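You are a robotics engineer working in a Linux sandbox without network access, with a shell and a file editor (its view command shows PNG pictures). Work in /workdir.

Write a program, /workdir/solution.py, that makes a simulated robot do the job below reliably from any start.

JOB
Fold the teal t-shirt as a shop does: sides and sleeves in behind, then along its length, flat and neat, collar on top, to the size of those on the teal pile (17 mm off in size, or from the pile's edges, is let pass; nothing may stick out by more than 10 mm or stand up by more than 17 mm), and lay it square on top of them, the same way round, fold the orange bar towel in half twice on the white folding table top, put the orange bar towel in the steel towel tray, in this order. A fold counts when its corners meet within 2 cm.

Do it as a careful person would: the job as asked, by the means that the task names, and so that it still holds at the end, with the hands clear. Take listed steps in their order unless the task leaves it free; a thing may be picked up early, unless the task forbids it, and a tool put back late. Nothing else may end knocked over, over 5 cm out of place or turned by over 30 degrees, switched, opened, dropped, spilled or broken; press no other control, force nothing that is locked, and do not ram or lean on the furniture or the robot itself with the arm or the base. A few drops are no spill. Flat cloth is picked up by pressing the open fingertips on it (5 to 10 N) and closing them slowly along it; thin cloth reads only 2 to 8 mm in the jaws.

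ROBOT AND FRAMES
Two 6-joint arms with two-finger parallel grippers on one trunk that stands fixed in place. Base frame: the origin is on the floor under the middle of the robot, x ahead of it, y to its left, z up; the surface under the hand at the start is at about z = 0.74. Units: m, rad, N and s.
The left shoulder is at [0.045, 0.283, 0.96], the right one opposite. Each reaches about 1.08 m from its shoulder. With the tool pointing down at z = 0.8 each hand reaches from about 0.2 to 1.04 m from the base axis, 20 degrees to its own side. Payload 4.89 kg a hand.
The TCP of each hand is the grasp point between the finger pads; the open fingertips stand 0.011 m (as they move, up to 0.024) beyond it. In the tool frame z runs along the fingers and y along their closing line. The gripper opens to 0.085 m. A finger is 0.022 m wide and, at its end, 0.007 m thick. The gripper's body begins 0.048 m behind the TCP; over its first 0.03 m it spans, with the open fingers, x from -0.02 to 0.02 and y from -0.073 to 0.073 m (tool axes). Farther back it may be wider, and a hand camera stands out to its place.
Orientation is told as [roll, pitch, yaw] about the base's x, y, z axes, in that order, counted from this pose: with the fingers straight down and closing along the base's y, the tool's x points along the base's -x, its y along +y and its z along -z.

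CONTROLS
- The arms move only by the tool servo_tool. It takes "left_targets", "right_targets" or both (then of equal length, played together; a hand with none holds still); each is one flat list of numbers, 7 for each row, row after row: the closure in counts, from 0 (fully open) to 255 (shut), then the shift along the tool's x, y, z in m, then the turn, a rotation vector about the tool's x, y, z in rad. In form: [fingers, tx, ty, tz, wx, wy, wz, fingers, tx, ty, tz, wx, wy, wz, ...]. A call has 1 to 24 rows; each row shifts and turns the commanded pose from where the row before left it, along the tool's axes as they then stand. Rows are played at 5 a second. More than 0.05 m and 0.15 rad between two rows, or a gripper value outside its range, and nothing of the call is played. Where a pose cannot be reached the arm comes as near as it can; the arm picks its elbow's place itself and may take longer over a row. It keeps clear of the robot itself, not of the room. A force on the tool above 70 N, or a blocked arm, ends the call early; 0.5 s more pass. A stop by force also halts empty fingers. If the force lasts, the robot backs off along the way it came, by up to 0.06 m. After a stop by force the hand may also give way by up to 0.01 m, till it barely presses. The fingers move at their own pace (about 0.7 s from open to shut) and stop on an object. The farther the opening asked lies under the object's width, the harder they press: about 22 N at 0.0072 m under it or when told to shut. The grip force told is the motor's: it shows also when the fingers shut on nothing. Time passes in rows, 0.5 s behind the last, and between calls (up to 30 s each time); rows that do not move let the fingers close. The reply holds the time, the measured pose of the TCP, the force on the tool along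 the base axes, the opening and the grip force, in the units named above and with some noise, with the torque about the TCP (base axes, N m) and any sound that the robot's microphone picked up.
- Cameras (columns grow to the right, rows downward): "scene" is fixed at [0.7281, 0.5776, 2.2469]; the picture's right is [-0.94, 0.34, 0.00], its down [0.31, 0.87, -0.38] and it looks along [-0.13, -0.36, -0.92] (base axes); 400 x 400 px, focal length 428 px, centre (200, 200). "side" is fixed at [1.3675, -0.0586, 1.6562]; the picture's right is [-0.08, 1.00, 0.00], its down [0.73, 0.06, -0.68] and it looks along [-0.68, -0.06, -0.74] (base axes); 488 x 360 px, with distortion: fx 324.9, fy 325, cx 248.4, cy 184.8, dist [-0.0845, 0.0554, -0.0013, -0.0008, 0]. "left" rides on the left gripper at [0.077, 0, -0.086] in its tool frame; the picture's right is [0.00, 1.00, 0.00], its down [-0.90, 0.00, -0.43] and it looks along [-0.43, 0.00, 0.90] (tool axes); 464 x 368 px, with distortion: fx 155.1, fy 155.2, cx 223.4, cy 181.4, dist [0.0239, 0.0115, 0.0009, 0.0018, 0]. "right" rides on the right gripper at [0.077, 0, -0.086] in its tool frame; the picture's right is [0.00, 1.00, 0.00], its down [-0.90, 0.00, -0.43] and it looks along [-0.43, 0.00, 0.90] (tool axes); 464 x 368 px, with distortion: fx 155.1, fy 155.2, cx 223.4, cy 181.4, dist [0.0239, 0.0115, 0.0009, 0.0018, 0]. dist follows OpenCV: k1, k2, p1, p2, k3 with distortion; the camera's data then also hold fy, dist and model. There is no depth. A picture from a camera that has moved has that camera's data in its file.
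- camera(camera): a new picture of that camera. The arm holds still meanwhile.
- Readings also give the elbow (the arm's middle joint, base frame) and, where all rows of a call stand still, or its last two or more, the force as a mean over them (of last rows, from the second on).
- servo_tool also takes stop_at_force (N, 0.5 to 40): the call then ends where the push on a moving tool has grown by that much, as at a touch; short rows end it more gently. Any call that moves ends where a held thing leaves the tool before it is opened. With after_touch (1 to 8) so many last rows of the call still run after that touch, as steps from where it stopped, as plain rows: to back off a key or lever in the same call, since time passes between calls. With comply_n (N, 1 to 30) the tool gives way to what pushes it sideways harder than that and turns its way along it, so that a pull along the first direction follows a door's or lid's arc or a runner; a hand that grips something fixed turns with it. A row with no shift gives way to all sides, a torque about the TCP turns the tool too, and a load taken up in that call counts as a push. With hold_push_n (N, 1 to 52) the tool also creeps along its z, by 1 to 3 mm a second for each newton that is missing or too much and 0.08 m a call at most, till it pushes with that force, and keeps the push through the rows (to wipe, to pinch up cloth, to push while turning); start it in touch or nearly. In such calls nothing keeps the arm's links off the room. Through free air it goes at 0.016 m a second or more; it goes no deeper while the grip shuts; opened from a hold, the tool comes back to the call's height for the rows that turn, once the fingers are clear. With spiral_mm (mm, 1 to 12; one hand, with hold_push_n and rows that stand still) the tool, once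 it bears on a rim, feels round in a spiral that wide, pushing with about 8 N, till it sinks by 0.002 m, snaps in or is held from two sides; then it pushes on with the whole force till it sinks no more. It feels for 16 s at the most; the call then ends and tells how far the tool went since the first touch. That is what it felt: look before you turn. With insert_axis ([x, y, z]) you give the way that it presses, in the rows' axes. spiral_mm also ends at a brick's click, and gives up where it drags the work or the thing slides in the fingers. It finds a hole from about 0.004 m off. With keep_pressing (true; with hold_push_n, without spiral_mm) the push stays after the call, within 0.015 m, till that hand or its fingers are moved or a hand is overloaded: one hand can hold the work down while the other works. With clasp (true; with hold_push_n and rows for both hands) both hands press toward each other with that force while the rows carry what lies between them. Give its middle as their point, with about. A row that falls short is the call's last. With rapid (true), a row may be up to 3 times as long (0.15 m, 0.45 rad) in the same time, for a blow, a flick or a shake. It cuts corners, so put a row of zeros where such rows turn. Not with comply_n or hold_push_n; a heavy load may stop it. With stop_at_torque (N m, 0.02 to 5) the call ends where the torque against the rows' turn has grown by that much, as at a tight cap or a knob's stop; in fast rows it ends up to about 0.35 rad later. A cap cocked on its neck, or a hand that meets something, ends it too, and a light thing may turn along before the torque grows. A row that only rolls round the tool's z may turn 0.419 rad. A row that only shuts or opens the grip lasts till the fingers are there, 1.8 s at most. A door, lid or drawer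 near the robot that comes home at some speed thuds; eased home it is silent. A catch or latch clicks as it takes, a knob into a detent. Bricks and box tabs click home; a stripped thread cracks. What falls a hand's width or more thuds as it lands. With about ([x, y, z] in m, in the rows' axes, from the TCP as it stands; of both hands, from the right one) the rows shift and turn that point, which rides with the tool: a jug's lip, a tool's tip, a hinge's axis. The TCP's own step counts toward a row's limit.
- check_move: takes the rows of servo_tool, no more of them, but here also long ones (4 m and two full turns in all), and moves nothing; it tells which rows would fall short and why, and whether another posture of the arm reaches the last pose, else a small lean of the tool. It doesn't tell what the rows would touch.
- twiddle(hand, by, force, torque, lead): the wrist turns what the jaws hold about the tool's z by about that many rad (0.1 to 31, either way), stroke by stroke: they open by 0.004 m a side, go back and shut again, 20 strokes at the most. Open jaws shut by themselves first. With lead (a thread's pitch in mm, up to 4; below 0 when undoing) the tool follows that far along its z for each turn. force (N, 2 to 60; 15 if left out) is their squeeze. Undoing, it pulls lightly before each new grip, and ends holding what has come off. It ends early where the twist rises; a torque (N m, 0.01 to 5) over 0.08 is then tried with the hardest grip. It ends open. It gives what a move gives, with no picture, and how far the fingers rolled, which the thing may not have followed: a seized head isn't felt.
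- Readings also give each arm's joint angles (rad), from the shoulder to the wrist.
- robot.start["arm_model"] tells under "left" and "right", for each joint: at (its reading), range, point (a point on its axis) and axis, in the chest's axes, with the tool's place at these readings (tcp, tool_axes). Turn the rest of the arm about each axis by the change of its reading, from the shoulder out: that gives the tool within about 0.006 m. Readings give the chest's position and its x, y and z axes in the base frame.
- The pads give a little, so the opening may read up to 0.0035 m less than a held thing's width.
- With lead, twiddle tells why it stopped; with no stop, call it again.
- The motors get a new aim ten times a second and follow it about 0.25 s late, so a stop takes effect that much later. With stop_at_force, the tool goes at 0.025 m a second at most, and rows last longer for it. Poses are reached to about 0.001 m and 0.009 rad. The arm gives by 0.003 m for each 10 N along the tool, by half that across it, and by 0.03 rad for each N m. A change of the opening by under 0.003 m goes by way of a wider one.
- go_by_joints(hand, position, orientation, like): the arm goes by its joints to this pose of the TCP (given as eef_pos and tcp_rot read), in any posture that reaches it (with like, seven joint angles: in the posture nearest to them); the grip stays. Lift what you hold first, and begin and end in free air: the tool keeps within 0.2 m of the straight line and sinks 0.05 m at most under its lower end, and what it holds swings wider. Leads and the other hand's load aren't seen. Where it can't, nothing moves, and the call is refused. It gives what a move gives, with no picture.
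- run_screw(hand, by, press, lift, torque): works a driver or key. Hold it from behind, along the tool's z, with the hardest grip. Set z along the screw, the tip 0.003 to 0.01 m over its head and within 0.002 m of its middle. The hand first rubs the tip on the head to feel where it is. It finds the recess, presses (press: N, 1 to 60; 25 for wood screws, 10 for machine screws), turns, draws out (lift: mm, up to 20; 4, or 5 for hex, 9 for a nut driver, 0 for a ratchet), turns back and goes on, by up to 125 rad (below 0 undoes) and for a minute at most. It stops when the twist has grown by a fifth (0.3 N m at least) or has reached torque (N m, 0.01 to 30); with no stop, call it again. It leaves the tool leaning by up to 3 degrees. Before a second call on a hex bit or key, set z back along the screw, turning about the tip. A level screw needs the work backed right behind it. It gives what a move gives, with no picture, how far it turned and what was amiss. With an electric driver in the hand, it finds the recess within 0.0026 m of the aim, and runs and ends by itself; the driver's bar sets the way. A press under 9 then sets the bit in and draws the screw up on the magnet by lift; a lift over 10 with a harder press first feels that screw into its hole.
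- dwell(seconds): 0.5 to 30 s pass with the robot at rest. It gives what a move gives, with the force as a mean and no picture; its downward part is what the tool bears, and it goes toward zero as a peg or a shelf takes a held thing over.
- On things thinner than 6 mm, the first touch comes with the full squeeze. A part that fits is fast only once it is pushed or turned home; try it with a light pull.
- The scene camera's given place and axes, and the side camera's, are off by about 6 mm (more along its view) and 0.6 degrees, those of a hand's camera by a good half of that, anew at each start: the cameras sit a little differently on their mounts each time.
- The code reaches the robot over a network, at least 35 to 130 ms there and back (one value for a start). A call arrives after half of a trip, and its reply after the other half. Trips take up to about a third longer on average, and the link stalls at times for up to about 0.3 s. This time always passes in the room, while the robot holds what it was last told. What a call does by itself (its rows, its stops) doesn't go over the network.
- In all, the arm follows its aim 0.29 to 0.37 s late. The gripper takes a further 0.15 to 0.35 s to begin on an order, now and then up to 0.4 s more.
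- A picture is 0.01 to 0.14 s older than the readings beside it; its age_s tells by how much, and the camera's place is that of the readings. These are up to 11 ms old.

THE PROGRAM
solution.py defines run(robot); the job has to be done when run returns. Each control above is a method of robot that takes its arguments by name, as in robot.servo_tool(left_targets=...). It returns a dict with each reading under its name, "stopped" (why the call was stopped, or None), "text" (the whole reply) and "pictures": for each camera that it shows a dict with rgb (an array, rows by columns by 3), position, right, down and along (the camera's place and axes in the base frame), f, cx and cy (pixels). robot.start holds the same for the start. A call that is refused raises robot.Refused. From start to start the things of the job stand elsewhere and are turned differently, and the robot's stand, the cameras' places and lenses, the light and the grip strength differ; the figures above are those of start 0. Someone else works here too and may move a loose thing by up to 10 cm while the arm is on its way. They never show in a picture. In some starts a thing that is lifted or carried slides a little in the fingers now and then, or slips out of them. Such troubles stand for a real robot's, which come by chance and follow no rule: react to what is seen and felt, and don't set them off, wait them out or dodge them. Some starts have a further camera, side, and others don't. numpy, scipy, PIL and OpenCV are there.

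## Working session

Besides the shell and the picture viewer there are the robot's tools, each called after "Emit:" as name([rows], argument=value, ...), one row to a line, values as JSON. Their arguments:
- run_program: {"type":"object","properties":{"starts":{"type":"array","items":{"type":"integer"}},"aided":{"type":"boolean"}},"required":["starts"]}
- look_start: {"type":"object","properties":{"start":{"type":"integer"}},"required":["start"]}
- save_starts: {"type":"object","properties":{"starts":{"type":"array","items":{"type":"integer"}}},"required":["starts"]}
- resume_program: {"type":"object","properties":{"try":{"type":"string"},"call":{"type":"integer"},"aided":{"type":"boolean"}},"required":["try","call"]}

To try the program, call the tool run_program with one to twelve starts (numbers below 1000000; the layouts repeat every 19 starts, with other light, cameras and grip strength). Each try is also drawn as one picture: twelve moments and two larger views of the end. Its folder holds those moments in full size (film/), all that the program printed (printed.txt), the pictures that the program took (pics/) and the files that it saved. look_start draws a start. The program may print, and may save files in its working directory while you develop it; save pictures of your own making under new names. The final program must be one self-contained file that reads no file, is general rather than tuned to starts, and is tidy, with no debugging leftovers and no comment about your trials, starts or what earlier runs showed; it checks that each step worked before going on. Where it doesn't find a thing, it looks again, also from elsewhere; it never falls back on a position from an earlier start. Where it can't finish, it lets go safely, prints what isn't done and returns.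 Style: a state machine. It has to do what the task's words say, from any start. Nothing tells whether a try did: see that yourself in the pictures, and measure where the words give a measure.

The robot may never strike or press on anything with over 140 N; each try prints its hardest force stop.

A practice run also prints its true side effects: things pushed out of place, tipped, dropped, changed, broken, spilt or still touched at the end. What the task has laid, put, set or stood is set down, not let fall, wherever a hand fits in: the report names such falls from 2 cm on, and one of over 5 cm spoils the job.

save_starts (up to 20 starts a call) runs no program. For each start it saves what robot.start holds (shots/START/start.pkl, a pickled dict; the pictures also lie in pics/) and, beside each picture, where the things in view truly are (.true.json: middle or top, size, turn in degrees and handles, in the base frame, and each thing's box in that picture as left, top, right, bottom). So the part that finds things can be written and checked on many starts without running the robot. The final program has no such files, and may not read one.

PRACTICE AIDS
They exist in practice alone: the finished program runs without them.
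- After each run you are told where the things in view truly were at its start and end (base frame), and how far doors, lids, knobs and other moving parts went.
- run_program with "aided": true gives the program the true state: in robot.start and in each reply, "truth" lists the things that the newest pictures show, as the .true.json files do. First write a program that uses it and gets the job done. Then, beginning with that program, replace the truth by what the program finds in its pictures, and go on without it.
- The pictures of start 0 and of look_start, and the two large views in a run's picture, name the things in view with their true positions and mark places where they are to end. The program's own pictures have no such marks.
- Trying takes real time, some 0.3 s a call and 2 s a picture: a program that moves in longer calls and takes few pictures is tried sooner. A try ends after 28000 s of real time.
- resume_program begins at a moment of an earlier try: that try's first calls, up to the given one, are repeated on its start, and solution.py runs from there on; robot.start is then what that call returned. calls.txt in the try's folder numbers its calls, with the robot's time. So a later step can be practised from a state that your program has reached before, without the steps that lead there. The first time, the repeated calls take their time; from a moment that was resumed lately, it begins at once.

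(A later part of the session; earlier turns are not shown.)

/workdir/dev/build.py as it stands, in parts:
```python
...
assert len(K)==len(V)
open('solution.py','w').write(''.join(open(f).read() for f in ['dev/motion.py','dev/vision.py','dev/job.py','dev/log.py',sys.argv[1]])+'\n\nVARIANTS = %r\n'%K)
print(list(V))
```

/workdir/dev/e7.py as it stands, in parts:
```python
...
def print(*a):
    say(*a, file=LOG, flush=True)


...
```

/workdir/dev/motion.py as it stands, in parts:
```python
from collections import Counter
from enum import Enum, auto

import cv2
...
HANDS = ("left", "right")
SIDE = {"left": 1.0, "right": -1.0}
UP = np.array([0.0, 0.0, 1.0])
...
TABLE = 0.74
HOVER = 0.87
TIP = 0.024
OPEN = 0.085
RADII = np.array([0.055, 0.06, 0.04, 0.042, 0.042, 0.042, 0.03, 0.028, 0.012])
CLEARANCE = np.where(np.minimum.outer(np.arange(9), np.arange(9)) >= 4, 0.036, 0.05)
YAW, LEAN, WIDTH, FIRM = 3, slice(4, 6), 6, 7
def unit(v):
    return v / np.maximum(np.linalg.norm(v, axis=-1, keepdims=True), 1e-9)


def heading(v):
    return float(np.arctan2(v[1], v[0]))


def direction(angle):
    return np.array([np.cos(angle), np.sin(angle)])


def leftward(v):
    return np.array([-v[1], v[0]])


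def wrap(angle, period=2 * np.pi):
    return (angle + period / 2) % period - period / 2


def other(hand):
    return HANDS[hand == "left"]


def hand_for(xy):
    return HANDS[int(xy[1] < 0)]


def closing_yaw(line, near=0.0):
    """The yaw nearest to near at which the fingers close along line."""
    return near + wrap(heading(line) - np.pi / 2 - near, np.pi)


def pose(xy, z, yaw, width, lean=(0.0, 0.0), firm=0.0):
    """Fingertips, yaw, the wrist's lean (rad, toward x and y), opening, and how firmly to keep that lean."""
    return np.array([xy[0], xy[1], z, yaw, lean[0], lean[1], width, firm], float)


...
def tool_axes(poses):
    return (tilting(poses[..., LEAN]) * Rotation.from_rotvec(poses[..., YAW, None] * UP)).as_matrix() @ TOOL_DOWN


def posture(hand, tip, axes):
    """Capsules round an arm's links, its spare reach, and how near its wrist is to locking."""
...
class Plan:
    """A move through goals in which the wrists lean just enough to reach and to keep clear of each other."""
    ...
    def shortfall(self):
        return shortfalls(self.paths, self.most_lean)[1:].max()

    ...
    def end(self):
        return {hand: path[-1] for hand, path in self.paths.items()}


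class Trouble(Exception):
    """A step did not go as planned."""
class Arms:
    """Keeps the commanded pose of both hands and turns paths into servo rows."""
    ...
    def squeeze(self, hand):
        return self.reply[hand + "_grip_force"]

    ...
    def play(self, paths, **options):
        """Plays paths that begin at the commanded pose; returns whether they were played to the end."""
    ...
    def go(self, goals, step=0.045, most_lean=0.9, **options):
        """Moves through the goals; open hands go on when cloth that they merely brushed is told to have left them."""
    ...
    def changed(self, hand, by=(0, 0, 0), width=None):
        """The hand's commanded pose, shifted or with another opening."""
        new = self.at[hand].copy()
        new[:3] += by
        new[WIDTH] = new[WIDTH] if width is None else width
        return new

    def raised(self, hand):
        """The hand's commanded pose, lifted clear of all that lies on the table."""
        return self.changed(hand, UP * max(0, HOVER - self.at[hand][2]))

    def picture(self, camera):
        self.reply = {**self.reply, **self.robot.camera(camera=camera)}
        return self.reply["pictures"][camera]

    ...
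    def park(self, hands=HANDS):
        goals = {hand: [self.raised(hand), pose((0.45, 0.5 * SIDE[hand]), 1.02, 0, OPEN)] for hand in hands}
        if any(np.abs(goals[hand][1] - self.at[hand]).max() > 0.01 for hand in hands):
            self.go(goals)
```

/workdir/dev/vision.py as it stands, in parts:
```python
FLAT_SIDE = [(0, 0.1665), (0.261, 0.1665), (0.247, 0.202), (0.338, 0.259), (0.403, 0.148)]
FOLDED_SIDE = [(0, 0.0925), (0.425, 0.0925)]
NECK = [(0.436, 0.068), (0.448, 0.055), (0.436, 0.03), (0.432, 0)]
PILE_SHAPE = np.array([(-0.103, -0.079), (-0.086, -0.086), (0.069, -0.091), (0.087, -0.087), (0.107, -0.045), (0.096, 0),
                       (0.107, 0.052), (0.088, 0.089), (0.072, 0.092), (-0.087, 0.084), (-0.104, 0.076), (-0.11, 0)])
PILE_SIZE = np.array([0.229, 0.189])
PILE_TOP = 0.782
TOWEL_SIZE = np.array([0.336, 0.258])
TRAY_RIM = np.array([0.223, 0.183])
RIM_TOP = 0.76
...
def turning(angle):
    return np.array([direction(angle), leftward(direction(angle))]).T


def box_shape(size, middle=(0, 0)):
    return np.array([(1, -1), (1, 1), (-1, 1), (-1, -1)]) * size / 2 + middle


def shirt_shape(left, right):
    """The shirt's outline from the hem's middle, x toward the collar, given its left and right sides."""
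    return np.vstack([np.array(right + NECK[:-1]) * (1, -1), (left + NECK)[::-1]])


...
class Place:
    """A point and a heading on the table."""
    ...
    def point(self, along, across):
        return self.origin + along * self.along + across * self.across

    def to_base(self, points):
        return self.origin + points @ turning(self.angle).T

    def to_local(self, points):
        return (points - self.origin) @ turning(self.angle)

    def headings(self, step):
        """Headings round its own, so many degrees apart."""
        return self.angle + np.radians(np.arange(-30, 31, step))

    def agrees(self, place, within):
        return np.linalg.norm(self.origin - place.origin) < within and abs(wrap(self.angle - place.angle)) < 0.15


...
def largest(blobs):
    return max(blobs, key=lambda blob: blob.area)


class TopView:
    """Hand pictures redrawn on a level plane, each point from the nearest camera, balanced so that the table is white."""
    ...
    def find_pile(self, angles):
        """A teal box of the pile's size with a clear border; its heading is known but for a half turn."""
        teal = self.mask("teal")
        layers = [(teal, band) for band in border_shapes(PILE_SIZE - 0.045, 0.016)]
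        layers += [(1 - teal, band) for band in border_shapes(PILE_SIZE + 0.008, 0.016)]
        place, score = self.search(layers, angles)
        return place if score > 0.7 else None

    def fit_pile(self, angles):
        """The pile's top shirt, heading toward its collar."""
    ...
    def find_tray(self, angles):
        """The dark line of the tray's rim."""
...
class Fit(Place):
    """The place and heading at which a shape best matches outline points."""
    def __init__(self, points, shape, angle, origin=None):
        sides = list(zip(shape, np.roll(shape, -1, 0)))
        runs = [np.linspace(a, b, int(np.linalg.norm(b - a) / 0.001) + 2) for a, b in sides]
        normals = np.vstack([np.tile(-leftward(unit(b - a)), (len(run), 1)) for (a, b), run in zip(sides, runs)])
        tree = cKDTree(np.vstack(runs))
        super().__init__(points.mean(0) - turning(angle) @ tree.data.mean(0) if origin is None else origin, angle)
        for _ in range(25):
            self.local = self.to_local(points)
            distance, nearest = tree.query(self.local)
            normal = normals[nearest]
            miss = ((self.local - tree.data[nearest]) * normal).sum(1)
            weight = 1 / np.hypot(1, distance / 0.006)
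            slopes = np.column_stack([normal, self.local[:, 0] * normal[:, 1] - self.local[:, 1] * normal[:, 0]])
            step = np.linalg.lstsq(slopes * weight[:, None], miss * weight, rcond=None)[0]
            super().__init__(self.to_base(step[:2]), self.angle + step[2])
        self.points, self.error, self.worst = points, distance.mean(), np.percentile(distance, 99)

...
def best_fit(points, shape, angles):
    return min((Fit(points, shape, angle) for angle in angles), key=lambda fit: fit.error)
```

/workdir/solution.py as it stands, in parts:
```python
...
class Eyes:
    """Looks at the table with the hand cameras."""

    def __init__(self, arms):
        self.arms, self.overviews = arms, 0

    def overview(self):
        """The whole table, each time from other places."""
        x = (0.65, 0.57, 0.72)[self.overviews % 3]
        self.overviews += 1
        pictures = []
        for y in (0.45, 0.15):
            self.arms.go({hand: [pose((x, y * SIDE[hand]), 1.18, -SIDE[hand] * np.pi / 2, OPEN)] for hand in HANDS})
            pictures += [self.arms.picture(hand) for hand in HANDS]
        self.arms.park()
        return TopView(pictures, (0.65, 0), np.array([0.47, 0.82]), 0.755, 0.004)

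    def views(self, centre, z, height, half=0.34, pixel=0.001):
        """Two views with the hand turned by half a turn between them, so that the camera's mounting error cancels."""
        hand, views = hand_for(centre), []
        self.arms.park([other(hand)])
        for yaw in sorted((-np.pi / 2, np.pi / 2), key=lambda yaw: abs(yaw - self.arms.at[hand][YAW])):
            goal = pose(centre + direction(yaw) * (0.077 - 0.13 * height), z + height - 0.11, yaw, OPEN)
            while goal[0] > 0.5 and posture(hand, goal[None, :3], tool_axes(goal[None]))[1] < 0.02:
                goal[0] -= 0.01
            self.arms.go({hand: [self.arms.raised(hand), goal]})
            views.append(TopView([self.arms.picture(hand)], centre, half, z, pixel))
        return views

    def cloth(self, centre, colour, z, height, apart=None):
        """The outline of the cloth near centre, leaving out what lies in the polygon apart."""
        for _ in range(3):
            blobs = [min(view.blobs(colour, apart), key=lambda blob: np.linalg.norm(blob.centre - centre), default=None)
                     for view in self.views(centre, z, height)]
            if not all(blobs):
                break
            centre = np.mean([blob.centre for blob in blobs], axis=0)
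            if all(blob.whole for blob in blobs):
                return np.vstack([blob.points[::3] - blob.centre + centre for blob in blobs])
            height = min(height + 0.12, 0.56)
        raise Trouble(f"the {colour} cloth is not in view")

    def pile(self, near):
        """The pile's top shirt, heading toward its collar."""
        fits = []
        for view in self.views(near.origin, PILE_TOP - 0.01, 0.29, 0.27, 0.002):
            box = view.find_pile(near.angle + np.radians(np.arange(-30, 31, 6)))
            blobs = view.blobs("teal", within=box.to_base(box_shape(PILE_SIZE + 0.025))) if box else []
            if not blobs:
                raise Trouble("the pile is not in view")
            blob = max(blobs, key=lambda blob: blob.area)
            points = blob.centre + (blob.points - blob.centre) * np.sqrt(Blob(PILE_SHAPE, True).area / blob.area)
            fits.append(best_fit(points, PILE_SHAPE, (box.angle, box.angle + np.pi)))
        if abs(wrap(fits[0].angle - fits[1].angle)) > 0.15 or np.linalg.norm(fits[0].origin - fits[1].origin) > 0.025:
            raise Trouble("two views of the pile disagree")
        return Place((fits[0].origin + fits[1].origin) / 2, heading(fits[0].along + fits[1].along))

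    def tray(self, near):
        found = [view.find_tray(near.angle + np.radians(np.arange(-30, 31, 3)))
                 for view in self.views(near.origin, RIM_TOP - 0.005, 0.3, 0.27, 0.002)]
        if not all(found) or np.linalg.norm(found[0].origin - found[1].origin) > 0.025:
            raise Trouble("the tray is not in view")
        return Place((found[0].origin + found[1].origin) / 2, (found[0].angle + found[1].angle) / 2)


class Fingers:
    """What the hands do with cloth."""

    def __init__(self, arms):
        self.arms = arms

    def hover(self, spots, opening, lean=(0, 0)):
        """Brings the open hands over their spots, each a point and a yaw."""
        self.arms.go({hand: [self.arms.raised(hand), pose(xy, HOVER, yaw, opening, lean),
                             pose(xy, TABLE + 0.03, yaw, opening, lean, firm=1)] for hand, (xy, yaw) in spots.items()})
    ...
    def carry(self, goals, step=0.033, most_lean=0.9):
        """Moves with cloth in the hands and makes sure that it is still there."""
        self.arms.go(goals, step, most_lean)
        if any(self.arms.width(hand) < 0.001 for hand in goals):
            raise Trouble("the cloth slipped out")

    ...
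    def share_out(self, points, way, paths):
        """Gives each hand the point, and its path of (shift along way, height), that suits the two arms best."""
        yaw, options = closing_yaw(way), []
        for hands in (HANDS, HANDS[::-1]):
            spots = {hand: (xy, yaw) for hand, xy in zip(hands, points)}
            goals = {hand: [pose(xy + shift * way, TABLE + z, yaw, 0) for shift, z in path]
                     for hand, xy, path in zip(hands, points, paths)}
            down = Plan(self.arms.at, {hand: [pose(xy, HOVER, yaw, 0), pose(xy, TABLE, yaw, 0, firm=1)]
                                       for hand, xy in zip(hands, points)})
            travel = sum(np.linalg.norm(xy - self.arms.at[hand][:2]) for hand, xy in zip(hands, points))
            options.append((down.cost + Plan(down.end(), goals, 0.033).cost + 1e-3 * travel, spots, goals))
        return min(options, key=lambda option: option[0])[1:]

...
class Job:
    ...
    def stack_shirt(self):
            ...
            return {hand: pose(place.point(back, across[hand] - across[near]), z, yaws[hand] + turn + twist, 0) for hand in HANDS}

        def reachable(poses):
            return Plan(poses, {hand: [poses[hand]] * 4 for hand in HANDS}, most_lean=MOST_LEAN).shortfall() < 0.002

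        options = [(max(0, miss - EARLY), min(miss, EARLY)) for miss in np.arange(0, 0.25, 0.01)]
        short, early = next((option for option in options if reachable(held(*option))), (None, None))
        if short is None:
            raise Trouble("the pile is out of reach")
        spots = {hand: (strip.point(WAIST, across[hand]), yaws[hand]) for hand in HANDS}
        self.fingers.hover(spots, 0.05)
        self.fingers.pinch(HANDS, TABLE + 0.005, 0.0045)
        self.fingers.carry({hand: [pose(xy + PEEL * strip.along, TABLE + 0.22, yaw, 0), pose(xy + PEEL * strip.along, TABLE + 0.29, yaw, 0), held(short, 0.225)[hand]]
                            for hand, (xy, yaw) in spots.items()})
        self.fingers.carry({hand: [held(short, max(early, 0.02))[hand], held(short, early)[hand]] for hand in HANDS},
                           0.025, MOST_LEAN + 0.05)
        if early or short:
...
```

View /workdir/dev/o.png

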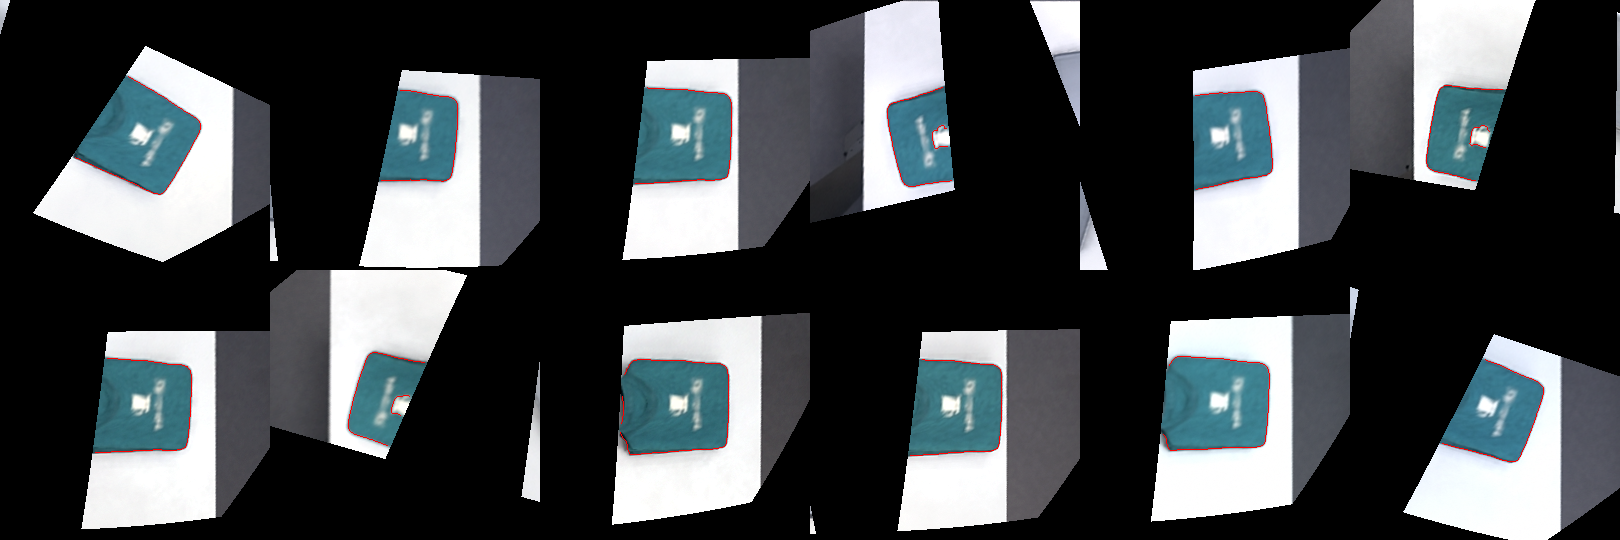

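```bash
cd /workdir; python - <<'E'
s=open('dev/vision.py').read()
s=s.replace("self.points, self.error, self.worst = points, distance.mean(), np.percentile(distance, 99)","self.points, self.error = points, distance.mean()\n        self.typical, self.worst = np.percentile(distance, (50, 99))")
open('dev/vision.py','w').write(s)
E
cat > dev/job.py <<'E'


class Eyes:
    """Looks at the table with the hand cameras."""

    def __init__(self, arms):
        self.arms, self.overviews = arms, 0

    def overview(self):
        """The whole table, each time from other places."""
        x = (0.65, 0.57, 0.72)[self.overviews % 3]
        self.overviews += 1
        pictures = []
        for y in (0.45, 0.15):
            self.arms.go({hand: [pose((x, y * SIDE[hand]), 1.18, -SIDE[hand] * np.pi / 2, OPEN)] for hand in HANDS})
            pictures += [self.arms.picture(hand) for hand in HANDS]
        self.arms.park()
        return TopView(pictures, (0.65, 0), np.array([0.47, 0.82]), 0.755, 0.004)

    def views(self, centre, z, height, half=0.34, pixel=0.001):
        """Two views with the hand turned by half a turn between them, so that the camera's mounting error cancels."""
        hand, views = hand_for(centre), []
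        self.arms.park([other(hand)])
        for yaw in sorted((-np.pi / 2, np.pi / 2), key=lambda yaw: abs(yaw - self.arms.at[hand][YAW])):
            goal = pose(centre + direction(yaw) * (0.077 - 0.13 * height), z + height - 0.11, yaw, OPEN)
            while goal[0] > 0.5 and posture(hand, goal[None, :3], tool_axes(goal[None]))[1] < 0.02:
                goal[0] -= 0.01
            self.arms.go({hand: [self.arms.raised(hand), goal]})
            views.append(TopView([self.arms.picture(hand)], centre, half, z, pixel))
        return views

    def cloth(self, centre, colour, z, height, apart=None):
        """The outline of the cloth near centre, leaving out what lies in the polygon apart."""
        for _ in range(3):
            blobs = [min(view.blobs(colour, apart), key=lambda blob: np.linalg.norm(blob.centre - centre), default=None)
                     for view in self.views(centre, z, height)]
            if not all(blobs):
                break
            centre = np.mean([blob.centre for blob in blobs], axis=0)
            if all(blob.whole for blob in blobs):
                return np.vstack([blob.points[::3] - blob.centre + centre for blob in blobs])
            height = min(height + 0.12, 0.56)
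        raise Trouble(f"the {colour} cloth is not in view")

    def confirm(self, hands, cloth, colour, apart=None):
        """Makes sure, just before the grip, that the cloth's edges are still where they were seen."""
        view = TopView([self.arms.picture(hand) for hand in hands], cloth.points.mean(0), 0.4, TABLE + 0.005, 0.002)
        edge = [point for blob in view.blobs(colour, apart) for point in blob.edge]
        if not edge or np.percentile(cKDTree(cloth.points).query(edge)[0], 70) > 0.014:
            raise Trouble(f"the {colour} cloth is no longer where it was")

    def pile(self, near):
        one, two = (view.fit_pile(near.headings(6)) for view in self.views(near.origin, PILE_TOP - 0.01, 0.29, 0.27, 0.002))
        if not (one and two and one.agrees(two, 0.025)):
            raise Trouble("the pile is not in view")
        return one.halfway(two)

    def tray(self, near):
        one, two = (view.find_tray(near.headings(3)) for view in self.views(near.origin, RIM_TOP - 0.005, 0.3, 0.27, 0.002))
        if not (one and two and one.agrees(two, 0.025)):
            raise Trouble("the tray is not in view")
        return one.halfway(two)

    def glance_at_pile(self, hand, near):
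        """The pile as seen past the shirt that hangs from the hand, from its fold end and its sides."""
        blobs = TopView([self.arms.picture(hand)], near.origin, 0.27, PILE_TOP - 0.01, 0.002, blind=50).blobs("teal")
        edge = largest(blobs).edge if blobs else []
        if len(edge) < 60:
            return None
        local = near.to_local(edge)
        fit = Fit(edge, 1.04 * PILE_SHAPE, near.angle, near.point(local[:, 0].min() + PILE_SIZE[0] / 2, local[:, 1].mean()))
        return fit if fit.typical < 0.005 else None

    def glance_at_tray(self, hand, near):
        return TopView([self.arms.picture(hand)], near.origin, 0.27, RIM_TOP - 0.005, 0.002).find_tray(near.headings(3))


class Bite(NamedTuple):
    """How to pinch: the opening, the cloth's thickness under the fingers, the push, and what the jaws should then read."""
    opening: float
    thickness: float
    push: float
    least: float
    most: float


class Fingers:
    """What the hands do with cloth."""

    def __init__(self, arms):
        self.arms, self.taken, self.way = arms, {}, None

    def hover(self, spots, opening, way, lean=0.0):
        """Brings the open hands over their spots, each a point and a yaw; way points from the cloth's bulk to them."""
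        self.taken, self.way = spots, way
        self.arms.go({hand: [self.arms.raised(hand), pose(xy, HOVER, yaw, opening, lean * way),
                             pose(xy, TABLE + 0.03, yaw, opening, lean * way, firm=1)] for hand, (xy, yaw) in spots.items()})

    def lower(self, hands, z):
        self.arms.go({hand: [self.arms.changed(hand, (z - self.arms.at[hand][2]) * UP)] for hand in hands}, step=0.011)

    def rub(self, openings, push, drift):
        """Moves the fingertips slowly along the cloth to new openings; the hand drifts by that share of a finger's way."""
        rows = {}
        for hand, opening in openings.items():
            start = self.arms.at[hand][WIDTH]
            widths = [start] * 2 + list(np.linspace(start, opening, 7)) + [opening]
            shifts = [drift * (start - width) / 2 + (0.0004 * (row % 2), 0) for row, width in enumerate(widths)]
            rows[hand] = [self.arms.at[hand]] + [self.arms.changed(hand, np.append(shift, 0), width)
                                                 for shift, width in zip(shifts, widths)]
        self.arms.play(rows, hold_push_n=push)

    def set_openings(self, *openings):
        self.arms.play({hand: [self.arms.at[hand]] + [self.arms.changed(hand, width=row[hand]) for row in openings]
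                        for hand in openings[0]})

    def shut(self, hands, bite):
        """Shuts the fingers; those that stop on loose cloth before they squeeze it bite again."""
        if any(self.arms.at[hand][WIDTH] > 0 for hand in hands):
            self.set_openings(dict.fromkeys(hands, 0))
        for _ in range(2):
            loose = [hand for hand in hands if self.arms.squeeze(hand) < 14 or self.arms.width(hand) > bite.most]
            if loose:
                self.set_openings({hand: self.arms.width(hand) + 0.004 for hand in loose}, dict.fromkeys(loose, 0))

    def pinch(self, hands, bite, drift=0.0):
        """Pinches up the cloth; a hand that gets too little tries wider, one that gets a wad spreads it and tries narrower."""
        above, drift = {hand: self.arms.at[hand].copy() for hand in hands}, drift * self.way
        for _ in range(3):
            self.lower(hands, TABLE + bite.thickness)
            self.rub(dict.fromkeys(hands, 0.016), bite.push, drift)
            self.shut(hands, bite)
            hands = [hand for hand in hands if not bite.least <= self.arms.width(hand) <= bite.most]
            if not hands:
                return
            wads = [hand for hand in hands if self.arms.width(hand) > bite.most]
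            self.set_openings(dict.fromkeys(hands, 0.016))
            if wads:
                self.rub({hand: above[hand][WIDTH] + 0.008 for hand in wads}, bite.push / 2, drift)
            for hand in hands:
                above[hand][WIDTH] += -0.006 if hand in wads else 0.008
            self.arms.go({hand: [self.arms.changed(hand, 0.004 * UP), self.arms.changed(hand, 0.025 * UP), above[hand]]
                          for hand in hands})
        raise Trouble("the fingers get no good hold of the cloth")

    def carry(self, goals, step=0.033, most_lean=0.9):
        """Moves with cloth in the hands and makes sure that it is still there."""
        self.arms.go(goals, step, most_lean)
        if any(self.arms.width(hand) < 0.001 for hand in goals):
            raise Trouble("the cloth slipped out")

    def let_go(self, hands, width, drift=(0, 0)):
        self.set_openings(dict.fromkeys(hands, width))
        goals = {}
        for hand in hands:
            out = np.append(drift, 0) - 0.035 * tool_axes(self.arms.at[hand])[:, 2]
            goals[hand] = [self.arms.changed(hand, out), self.arms.changed(hand, out + 0.06 * UP)]
        self.arms.go(goals, step=0.025)

    def put_back(self):
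        """Lays what hangs from the hands back on the table, trailing behind them, and lets go."""
        hands, goals = [hand for hand in HANDS if self.arms.at[hand][WIDTH] < 0.02], {}
        for hand in hands:
            (xy, yaw), here = self.taken[hand], self.arms.at[hand]
            drop = here[2] - TABLE - 0.03
            if drop > 0.1 or (drop > 0.02 and np.linalg.norm(here[:2] - xy) < 0.15):
                goals[hand] = [pose(xy - drop / 2 * self.way, here[2], yaw, 0), pose(xy + drop / 2 * self.way, TABLE + 0.03, yaw, 0)]
        for hand_over in range(3):
            with suppress(Trouble):
                if goals:
                    self.arms.go(goals, 0.033)
                break
        if hands:
            self.let_go(hands, 0.025)

    def share_out(self, points, way, paths):
        """Gives each hand the point, and its path of (shift along way, height), that suits the two arms best."""
        yaw, options = closing_yaw(way), []
        for hands in (HANDS, HANDS[::-1]):
            spots = {hand: (xy, yaw) for hand, xy in zip(hands, points)}
            goals = {hand: [pose(xy + shift * way, TABLE + z, yaw, 0) for shift, z in path]
                     for hand, xy, path in zip(hands, points, paths)}
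            down = Plan(self.arms.at, {hand: [pose(xy, HOVER, yaw, 0), pose(xy, TABLE, yaw, 0, firm=1)]
                                       for hand, xy in zip(hands, points)})
            travel = sum(np.linalg.norm(xy - self.arms.at[hand][:2]) for hand, xy in zip(hands, points))
            options.append((down.cost + Plan(down.end(), goals, 0.033).cost + 1e-3 * travel, spots, goals))
        return min(options, key=lambda option: option[0])[1:]

    def pat(self, hand, points, yaw, z):
        """Presses the open fingertips down to the height z at each point in turn."""
        z -= OPEN_TIP_RISE
        self.arms.go({hand: [self.arms.raised(hand), pose(points[0], HOVER, yaw, OPEN)]})
        self.arms.go({hand: [pose(xy, z + above, yaw, OPEN, firm=1) for xy in points
                             for above in (0.045, 0.045, 0.012, 0.003, 0, 0, 0.045)]})


SIDE_GRIPS = (0.04, 0.385)
FIRST_CREASE = (0.084, 0.083)
FIRST_LIFT = 0.105
STRIP_WIDTH = 0.165
WAIST = 0.216
WAIST_GRIPS = (0.045, 0.055)
EARLY = 0.08
PEEL = 0.0
CARRY = 0.033
PRE_TURN = 14.5
MOST_LEAN = 0.7
SIDE_BITE = Bite(0.038, 0.002, 6, 0.0024, 0.007)
WAIST_BITE = Bite(0.05, 0.005, 6, 0.0045, 0.0105)
PACKET_BITE = Bite(0.056, 0.012, 4, 0.0045, 0.014)
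TOWEL_BITE = Bite(0.045, 0.002, 6, 0.0012, 0.005)
HALF_TOWEL_BITE = Bite(0.05, 0.003, 5, 0.002, 0.006)
RIDGE_BITE = Bite(0.05, 0.012, 4, 0.003, 0.0075)
QUARTER_TOWEL_BITE = Bite(0.052, 0.007, 4, 0.003, 0.0075)
PATS = [(0.013, -0.03), (0.013, -0.01), (0.013, 0.01), (0.013, 0.03), (0.038, 0.023), (0.038, 0), (0.038, -0.023),
        (0.07, -0.03), (0.07, 0.03), (0.095, 0), (0.115, 0.03), (0.115, -0.03),
        (0.14, 0), (0.16, -0.03), (0.16, 0.03), (0.19, 0.03), (0.19, -0.03)]
SHIRT_SLACK = 0.017
CORNER_SLACK = 0.02


class Laying:
    """The slope down which the hanging shirt is laid on the pile, collar end first.

    Where the far hand cannot reach the slope's foot it lets go early; beyond that, the shirt is laid short and drawn on.
    """

    def __init__(self, pile, across, yaws):
        self.pile, self.across, self.yaws, self.near = pile, across, yaws, next(iter(across))
        for miss in np.arange(0, 0.25, 0.01):
            self.short, self.early = max(0, miss - EARLY), min(miss, EARLY)
            poses = self.poses(self.early, self.short)
            if Plan(poses, {hand: [poses[hand]] * 4 for hand in HANDS}, most_lean=MOST_LEAN).shortfall() < 0.002:
                return
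        raise Trouble("the pile is out of reach")

    def poses(self, back, short):
        """Both hands, so far back from the foot of a slope that ends so far short of its place."""
        foot = self.pile.point(0.032 - PILE_SIZE[0] / 2, self.across[self.near])
        place = Place(foot - short * unit(foot - self.pile.origin), self.pile.angle + PRE_TURN * short * self.across[self.near])
        z = PILE_TOP + 0.035 + max(back / 4, 1.025 * back - 0.0155)
        return {hand: pose(place.point(back, self.across[hand] - self.across[self.near]), z,
                           self.yaws[hand] + wrap(place.angle - self.yaws["shirt"]), 0) for hand in HANDS}
E
```

```text
(no output)
```

```bash
cd /workdir; python - <<'E'
s=open('dev/job.py').read()
s=s[:s.index('class Laying:')]
s=s.replace('''        for hand_over in range(3):
            with suppress(Trouble):
                if goals:
                    self.arms.go(goals, 0.033)
                break
        if hands:
''','''        if goals:
            with suppress(Trouble):
                self.arms.go(goals, 0.033)
        if hands:
''')
s=s.replace("WAIST_GRIPS = (0.045, 0.055)","WAIST_GRIPS = (0.045, -0.055)")
s+='''def waist_spots(shirt, along, near):
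    """Each hand's point and yaw on a line across the shirt."""
    side = SIDE[near] * np.sign(shirt.across[1])
    return {hand: (shirt.point(along, side * across), closing_yaw(shirt.along, -SIDE[hand] * np.pi / 2))
            for hand, across in zip((near, other(near)), WAIST_GRIPS)}


class Slope:
    """The line down which the hanging shirt is laid on the pile, collar end first.

    Where the far hand cannot reach its foot, that hand lets go early; if that is not enough, the slope ends short
    and the near hand draws the shirt on.
    """

    def __init__(self, pile, near):
        self.pile, self.near = pile, near
        for miss in np.arange(0, 0.25, 0.01):
            self.early, self.short = min(miss, EARLY), max(0, miss - EARLY)
            poses = self.poses(self.early, self.short)
            if Plan(poses, {hand: [poses[hand]] * 4 for hand in HANDS}, most_lean=MOST_LEAN).shortfall() < 0.002:
                return
        raise Trouble("the pile is out of reach")

    def poses(self, back, short):
        """Both hands, so far back from the foot of a slope that ends so far short."""
        foot = waist_spots(self.pile, 0.032 - PILE_SIZE[0] / 2, self.near)[self.near][0]
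        across = self.pile.to_local(foot)[1]
        grip = Place(foot - short * unit(foot - self.pile.origin), self.pile.angle + PRE_TURN * short * across)
        z = PILE_TOP + 0.035 + max(back / 4, 1.025 * back - 0.0155)
        spots = waist_spots(Place(grip.point(0, -across), grip.angle), back, self.near)
        return {hand: pose(xy, z, yaw, 0) for hand, (xy, yaw) in spots.items()}


class State(Enum):
    FIND_THINGS = auto()
    INSPECT_SHIRT = auto()
    FOLD_FIRST_SIDE = auto()
    FOLD_SECOND_SIDE = auto()
    LIFT_STRIP = auto()
    LIFT_PACKET = auto()
    LAY_SHIRT = auto()
    INSPECT_STACK = auto()
    PAT_STACK = auto()
    INSPECT_TOWEL = auto()
    SLIDE_TOWEL = auto()
    FOLD_TOWEL_ONCE = auto()
    FOLD_TOWEL_TWICE = auto()
    LIFT_TOWEL = auto()
    LAY_TOWEL = auto()
    INSPECT_TRAY = auto()
    RECOVER = auto()
    DONE = auto()


class Job:
    """The state machine: each state is the method of its name, and returns the next state."""

    def __init__(self, robot):
        self.arms, self.refused = Arms(robot), robot.Refused
        self.eyes, self.fingers = Eyes(self.arms), Fingers(self.arms)
        self.pile = self.tray = self.shirt = self.stack = self.towel = self.near = self.far = None
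        self.look_at = self.look_height = self.towel_at = None
        self.folded_side, self.crease = 0, np.array([-1.0, 0.0])
        self.shirt_laid = self.patted = self.towel_laid = False
        self.undone = {"shirt": "the shirt is not folded and on the pile", "folds": "the towel is not folded twice",
                       "tray": "the towel is not in the tray"}
        self.towel_begun = False

    def work(self):
        state, visits = State.FIND_THINGS, Counter()
        while state is not State.DONE and visits[state] < MOST_VISITS:
            visits[state] += 1
            try:
                state = getattr(self, state.name.lower())()
            except (Trouble, self.refused) as trouble:
                print(f"{state.name}: {trouble}")
                state = State.RECOVER
        for step in (self.fingers.put_back, self.arms.park):
            with suppress(Trouble, self.refused):
                step()
        print("Not done: " + "; ".join(self.undone.values()) if self.undone else "Done.")

    def recover(self):
        self.fingers.put_back()
        self.arms.park()
        return State.FIND_THINGS

    def find_things(self):
        """Finds on the whole table what is still needed, and tells where to go on."""
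        view = self.eyes.overview()
        self.tray = view.find_tray(np.radians(np.arange(-90, 90, 4)))
        towels = view.blobs("orange")
        if not self.shirt_laid:
            self.pile = view.find_pile(np.radians(np.arange(-90, 90, 9)))
        if not (self.pile and self.tray and towels):
            raise Trouble("the pile, the tray or the towel is not in view")
        self.near = hand_for(self.pile.origin)
        self.far, self.towel_at = other(self.near), largest(towels).centre
        if self.towel_laid and np.linalg.norm(self.towel_at - self.tray.origin) < 0.15:
            return State.INSPECT_TRAY
        if self.towel_begun:
            return self.look(State.INSPECT_TOWEL, self.towel_at, 0.38)
        shirts = [blob for blob in view.blobs("teal", self.round_pile()) if blob.area > 0.02]
        if shirts:
            return self.look(State.INSPECT_SHIRT, largest(shirts).centre, 0.52)
        if not self.shirt_laid:
            raise Trouble("the shirt is not in view")
        return State.INSPECT_STACK

    def look(self, state, centre, height):
        """Goes on to an inspection that looks at centre from that height."""
        self.look_at, self.look_height = centre, height
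        return state

    def round_pile(self):
        return self.pile.to_base(box_shape(PILE_SIZE + 0.035))

    def inspect_shirt(self):
        """Tells from the outline how far the shirt is folded."""
        points = self.eyes.cloth(self.look_at, "teal", TABLE + 0.005, self.look_height, self.round_pile())
        angles = [self.shirt.angle] if self.shirt else np.arange(4) * np.pi / 2
        stages = [(State.FOLD_FIRST_SIDE, 0, shirt_shape(FLAT_SIDE, FLAT_SIDE)),
                  (State.FOLD_SECOND_SIDE, 1, shirt_shape(FOLDED_SIDE, FLAT_SIDE)),
                  (State.FOLD_SECOND_SIDE, -1, shirt_shape(FLAT_SIDE, FOLDED_SIDE)),
                  (State.LIFT_STRIP, 0, shirt_shape(FOLDED_SIDE, FOLDED_SIDE)), (State.LIFT_PACKET, 0, 1.04 * PILE_SHAPE)]
        fits = [best_fit(points, shape, angles) for _, _, shape in stages]
        best = int(np.argmin([fit.error for fit in fits]))
        if fits[best].error > 0.014:
            raise Trouble("the shirt lies in no known shape")
        self.shirt, (state, self.folded_side, _) = fits[best], stages[best]
        return state

    def take(self, spots, way, bite, colour, lean=0.0, drift=0.0, hands=None):
        """Goes to the spots, makes sure that the cloth is still there, and pinches it."""
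        self.fingers.hover(spots, bite.opening, way, lean)
        self.eyes.confirm(spots, self.shirt if colour == "teal" else self.towel, colour, self.round_pile())
        self.fingers.pinch(hands or list(spots), bite, drift)

    def fold_under(self, points, way, paths, bite, colour):
        """Lifts the cloth at two points of the crease till the flap hangs, and lays it down over the flap."""
        self.arms.park()
        spots, goals = self.fingers.share_out(points, way, paths)
        self.take(spots, way, bite, colour)
        self.fingers.carry(goals)
        self.fingers.let_go(HANDS, 0.02, 0.01 * way)

    def fold_first_side(self):
        """The lift is so low that the sleeve's tip doubles back and cannot stick out on the other side."""
        side = -np.sign(self.shirt.across @ (self.pile.origin - self.shirt.origin))
        points = [self.shirt.point(along, side * across) for along, across in zip(SIDE_GRIPS, FIRST_CREASE)]
        path = [(-0.02, 0.07), (-0.07, FIRST_LIFT), (FIRST_LIFT - 0.1, 0.035), (FIRST_LIFT - 0.07, 0.03)]
        self.fold_under(points, side * self.shirt.across, [path, path], SIDE_BITE, "teal")
        return self.look(State.INSPECT_SHIRT, self.shirt.point(0.22, side * 0.03), 0.42)

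    def fold_second_side(self):
        """Swings the second crease up about the first one, which stays where it is."""
        side, ridge = self.folded_side, SIDE_BITE.opening / 2
        edge = self.shirt.edge(1, side * FOLDED_SIDE[0][1], (0.03, 0.4))
        points = [self.shirt.point(along, edge(along) - side * STRIP_WIDTH) for along in SIDE_GRIPS]
        path = [(STRIP_WIDTH - ridge) * direction(angle) - (STRIP_WIDTH, 0) for angle in np.radians([22, 45, 68, 90])]
        path += [(-ridge - 0.02, 0.033), (-ridge + 0.002, 0.03)]
        self.fold_under(points, -side * self.shirt.across, [path, path], SIDE_BITE, "teal")
        return self.look(State.INSPECT_SHIRT, self.shirt.point(0.22, 0), 0.3)

    def aim_at_pile(self):
        self.pile = self.eyes.pile(self.pile)
        self.arms.park()
        if self.pile.along @ self.shirt.along < 0:
            raise Trouble("the shirt lies the other way round than the pile")

    def lift_strip(self):
        """Lifts the shirt by its waist, so that it hangs in half."""
        self.aim_at_pile()
        spots = waist_spots(self.shirt, WAIST, self.near)
        self.take(spots, -self.shirt.along, WAIST_BITE, "teal")
        self.fingers.carry({hand: [pose(xy + PEEL * self.shirt.along, TABLE + z, yaw, 0) for z in (0.22, 0.29)]
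                            for hand, (xy, yaw) in spots.items()}, CARRY)
        return State.LAY_SHIRT

    def lift_packet(self):
        """Takes up a shirt that was put back folded, by its last crease."""
        self.aim_at_pile()
        spots = waist_spots(self.shirt, 0.018 - PILE_SIZE[0] / 2, self.near)
        self.take(spots, -self.shirt.along, PACKET_BITE, "teal", drift=-1)
        self.fingers.carry({hand: [pose(xy + back * self.shirt.along, TABLE + z, yaw, 0) for back, z in ((0.01, 0.06), (0.1, 0.29))]
                            for hand, (xy, yaw) in spots.items()}, CARRY)
        return State.LAY_SHIRT

    def lay_shirt(self):
        """Brings the shirt to the pile, makes sure that the pile is still there, and lays the shirt on it."""
        slope, near, far = Slope(self.pile, self.near), self.near, self.far
        early, short = slope.early, slope.short
        top = slope.poses(0.225, short)
        for back in (0, 0.06):
            self.fingers.carry({hand: [top[hand] + pose(back * self.pile.along, 0, 0, 0)] for hand in HANDS}, CARRY)
            seen = self.eyes.glance_at_pile(near, self.pile)
            if seen:
                break
        if not seen:
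            raise Trouble("the pile is no longer in view")
        if not seen.agrees(self.pile, 0.022):
            self.pile = seen
            return State.LAY_SHIRT
        self.fingers.carry({hand: [top[hand]] + [slope.poses(back, short)[hand] for back in (max(early, 0.02), early)]
                            for hand in HANDS}, 0.025, MOST_LEAN + 0.05)
        self.shirt_laid, self.patted = True, False
        if early:
            self.fingers.let_go([far], 0.025)
            self.arms.go({far: [self.arms.changed(far, (-0.1, 0.15 * SIDE[far], 0.03))]})
            self.fingers.carry({near: [slope.poses(*at)[near] for at in ((min(early, 0.02), short), (0, short), (0, 0))]}, 0.015)
        self.fingers.let_go([near] if early else HANDS, 0.025, -0.01 * self.pile.along)
        return State.INSPECT_STACK

    def inspect_stack(self):
        """Measures the shirt against the pile's edges."""
        self.stack = self.pile.to_local(self.eyes.cloth(self.pile.origin, "teal", PILE_TOP + 0.016, 0.28))
        low, high = np.percentile(self.stack, (1, 99), axis=0)
        off = np.abs([low + PILE_SIZE / 2, high - PILE_SIZE / 2, high - low - PILE_SIZE]).max()
        if off > 0.06:
            raise Trouble("the shirt does not lie on the pile")
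        if not self.patted:
            return State.PAT_STACK
        self.tick("shirt", off <= SHIRT_SLACK, f"the shirt lies {1000 * off:.0f} mm off the pile's size or edges")
        self.towel_begun = True
        return self.look(State.INSPECT_TOWEL, self.towel_at, 0.38)

    def tick(self, step, good, flaw):
        self.undone[step] = flaw
        if good:
            del self.undone[step]

    def pat_stack(self):
        """Pats the shirt flat, from its last crease to its collar."""
        along, across = self.stack.T
        end = np.percentile(along, 5)
        sides = across[np.abs(along - end - 0.04) < 0.02]
        crease = Place(self.pile.point(end, (sides.min() + sides.max()) / 2), self.pile.angle)
        self.fingers.pat(self.near, crease.to_base(np.array(PATS)), closing_yaw(crease.across), PILE_TOP + 0.005)
        self.patted = True
        return State.INSPECT_STACK

    def inspect_towel(self):
        """Tells from the outline how far the towel is folded."""
        points = self.eyes.cloth(self.look_at, "orange", TABLE + 0.003, self.look_height)
        stages = [(State.FOLD_TOWEL_ONCE, (1, 1)), (State.FOLD_TOWEL_TWICE, (1, 0.5)), (State.LIFT_TOWEL, (0.5, 0.5))]
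        fits = [best_fit(points, box_shape(TOWEL_SIZE * share), np.radians([0, 45, 90, -45])) for _, share in stages]
        best = int(np.argmin([fit.error for fit in fits]))
        self.towel, state = fits[best], stages[best][0]
        if self.towel.error > 0.014:
            raise Trouble("the towel lies in no known shape")
        if state is State.FOLD_TOWEL_ONCE and np.linalg.norm(self.towel.origin - self.folding_place()) > 0.05:
            return State.SLIDE_TOWEL
        if state is State.LIFT_TOWEL:
            self.tick("folds", self.towel.worst < CORNER_SLACK, "the towel's corners do not meet")
        return state

    def folding_place(self):
        return np.array([0.63, 0.08 * SIDE[self.far]])

    def slide_towel(self):
        """Draws the flat towel over the table to where both hands reach it."""
        hand, shift = hand_for(self.towel.origin), self.folding_place() - self.towel.origin
        self.fingers.hover({hand: (self.towel.origin + 0.105 * unit(shift), closing_yaw(leftward(shift)))}, OPEN, unit(shift))
        self.eyes.confirm([hand], self.towel, "orange")
        self.fingers.lower([hand], TABLE - 0.007)
        self.arms.play({hand: [self.arms.at[hand]] * 6}, hold_push_n=4)
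        self.arms.go({hand: [self.arms.changed(hand, np.append(shift, 0))]}, step=0.025, hold_push_n=4)
        return self.look(State.INSPECT_TOWEL, self.folding_place(), 0.38)

    def fold_towel_once(self):
        way = self.towel.across * np.sign(self.towel.across[1]) * SIDE[self.near]
        path = [(0, 0.08), (-0.06, 0.145), (0.06, 0.04), (0.09, 0.03)]
        self.fold_under([self.towel.point(along, 0) for along in (-0.145, 0.145)], way, [path, path], TOWEL_BITE, "orange")
        return self.look(State.INSPECT_TOWEL, self.towel.origin + 0.035 * way, 0.28)

    def fold_towel_twice(self):
        """One hand pinches both layers at the first crease and raises a ridge across the middle, which the other takes."""
        self.arms.park()
        towel, near, far = self.towel, self.near, self.far
        self.crease = way = -towel.along * np.sign(towel.along[0])
        first_crease = towel.across * np.sign(towel.across[1]) * SIDE[near]
        spots = {hand: (towel.origin + first_crease * across, closing_yaw(way, -SIDE[hand] * np.pi / 2))
                 for hand, across in ((near, TOWEL_SIZE[1] / 4 - 0.01), (far, 0.02 - TOWEL_SIZE[1] / 4))}
        self.take(spots, way, HALF_TOWEL_BITE, "orange", hands=[near])
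        self.fingers.carry({near: [self.arms.changed(near, 0.02 * UP)]}, 0.011)
        self.fingers.lower([far], TABLE + RIDGE_BITE.thickness)
        self.fingers.shut([far], RIDGE_BITE)
        if not RIDGE_BITE.least <= self.arms.width(far) <= RIDGE_BITE.most:
            raise Trouble("the second hand does not hold both layers")
        path = [(0, 0.06), (0, 0.1), (-0.07, 0.185), (0.08, 0.04), (0.11, 0.03)]
        self.fingers.carry({hand: [pose(xy + shift * way, TABLE + z, yaw, 0) for shift, z in path] for hand, (xy, yaw) in spots.items()})
        self.fingers.let_go(HANDS, 0.025, 0.01 * way)
        return self.look(State.INSPECT_TOWEL, towel.origin + 0.05 * way, 0.25)

    def lift_towel(self):
        """Takes the towel by its last crease, so that it hangs folded."""
        hand, towel = self.near, self.towel
        self.tray = self.eyes.tray(self.tray)
        self.crease = way = towel.along * np.sign(towel.along @ self.crease)
        yaw = closing_yaw(way, SIDE[hand] * np.pi / 2)
        self.take({hand: (towel.origin + way * (TOWEL_SIZE[0] / 4 - 0.014), yaw)}, way, QUARTER_TOWEL_BITE, "orange", 0.1, -1)
        xy = self.arms.at[hand][:2]
        self.fingers.carry({hand: [pose(xy - back * way, TABLE + z, yaw, 0) for back, z in ((0, 0.045), (0.02, 0.08), (0.06, 0.19))]}, 0.025)
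        return State.LAY_TOWEL

    def lay_towel(self):
        """Brings the towel to the tray, makes sure that the tray is still there, and lays the towel in, loose end first."""
        hand, tray = self.near, self.tray
        yaw, turn = self.fingers.taken[hand][1], wrap(tray.angle - self.towel.angle, np.pi)
        if abs(yaw + turn) > 2.3:
            turn -= np.pi * np.sign(turn)
        way = turning(turn) @ self.crease

        def over(shift, z):
            return pose(tray.origin + shift * way, TABLE + z, yaw + turn, 0)

        for shift, z in ((-0.14, 0.19), (-0.03, 0.27)):
            self.fingers.carry({hand: [over(shift, z)]})
            seen = self.eyes.glance_at_tray(hand, tray)
            if seen:
                break
        if not seen:
            raise Trouble("the tray is no longer in view")
        if not seen.agrees(tray, 0.016):
            self.tray = seen
            return State.LAY_TOWEL
        path = [(-0.14, 0.19), (-0.14, 0.145), (-0.08, 0.135), (0.03, 0.04), (0.055, 0.025)]
        self.fingers.carry({hand: [over(shift, z) for shift, z in path]}, 0.025)
        self.towel_laid, self.crease = True, way
        self.fingers.let_go([hand], 0.035)
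        return State.INSPECT_TRAY

    def inspect_tray(self):
        """Makes sure that the towel lies inside the rim, still folded."""
        self.tray = tray = self.eyes.tray(self.tray)
        points = self.eyes.cloth(tray.origin, "orange", TABLE + 0.008, 0.25)
        towel = best_fit(points, box_shape(TOWEL_SIZE / 2), tray.angle + np.radians([0, 45, 90, -45]))
        inside = (np.abs(tray.to_local(points)) < TRAY_RIM / 2).all()
        self.tick("tray", inside, "the towel lies over the tray's rim")
        if towel.worst > CORNER_SLACK:
            self.undone["folds"] = "the towel's corners do not meet"
        return State.DONE


def run(robot):
    Job(robot).work()
'''
s=s.replace("SHIRT_SLACK = 0.017\n","MOST_VISITS = 8\nSHIRT_SLACK = 0.017\n")
open('dev/job.py','w').write(s)

s=open('dev/vision.py').read()
s=s.replace("FOLDED_SIDE = [(0, 0.0925), (0.425, 0.0925)]","FOLDED_SIDE = [(0, 0.084), (0.428, 0.084)]")
s=s.replace('''    def agrees(self, place, within):''','''    def halfway(self, place):
        return Place((self.origin + place.origin) / 2, heading(self.along + place.along))

    def agrees(self, place, within):''')
open('dev/vision.py','w').write(s)
s=open('dev/motion.py').read()
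s=s.replace("from enum import Enum, auto\n","from contextlib import suppress\nfrom enum import Enum, auto\nfrom typing import NamedTuple\n")
s=s.replace("TIP = 0.024\n","TIP = 0.024\nOPEN_TIP_RISE = 0.013\n")
open('dev/motion.py','w').write(s)
E
grep -h "fit" runs/011_start*/log.txt | awk 'NR%3==0' | cut -c1-120
```

```text
   fit [ 0.9358 -0.0459] 184.5 err 0.0053 0.0130 extent [-0.003 -0.09 ] [0.45  0.094]
   fit [ 0.4182 -0.0388] 5.9 err 0.0096 0.0205 extent [ 0.016 -0.09 ] [0.444 0.095]
   fit [ 0.4215 -0.0143] 5.1 err 0.0046 0.0129 extent [-0.005 -0.09 ] [0.449 0.091]
   fit [ 0.9826 -0.0907] 185.8 err 0.0040 0.0099 extent [-0.001 -0.093] [0.443 0.094]
   fit [0.928  0.0624] 186.1 err 0.0079 0.0195 extent [-0.002 -0.092] [0.442 0.094]
   fit [ 0.9252 -0.0243] 183.9 err 0.0038 0.0084 extent [-0.001 -0.095] [0.445 0.093]
   fit [ 0.9788 -0.0869] 185.4 err 0.0060 0.0172 extent [-0.005 -0.091] [0.45  0.093]
   fit [ 0.9268 -0.0324] 185.8 err 0.0069 0.0134 extent [ 0.001 -0.091] [0.441 0.092]
   fit [0.8755 0.0831] 185.1 err 0.0045 0.0088 extent [-0.003 -0.091] [0.445 0.092]
   fit [0.4181 0.0479] 3.3 err 0.0028 0.0065 extent [-0.005 -0.093] [0.448 0.093]
   fit [0.923  0.0446] 186.5 err 0.0045 0.0080 extent [-0.001 -0.091] [0.444 0.091]
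   fit [0.4144 0.0501] 4.1 err 0.0040 0.0098 extent [-0.001 -0.093] [0.444 0.093]
```

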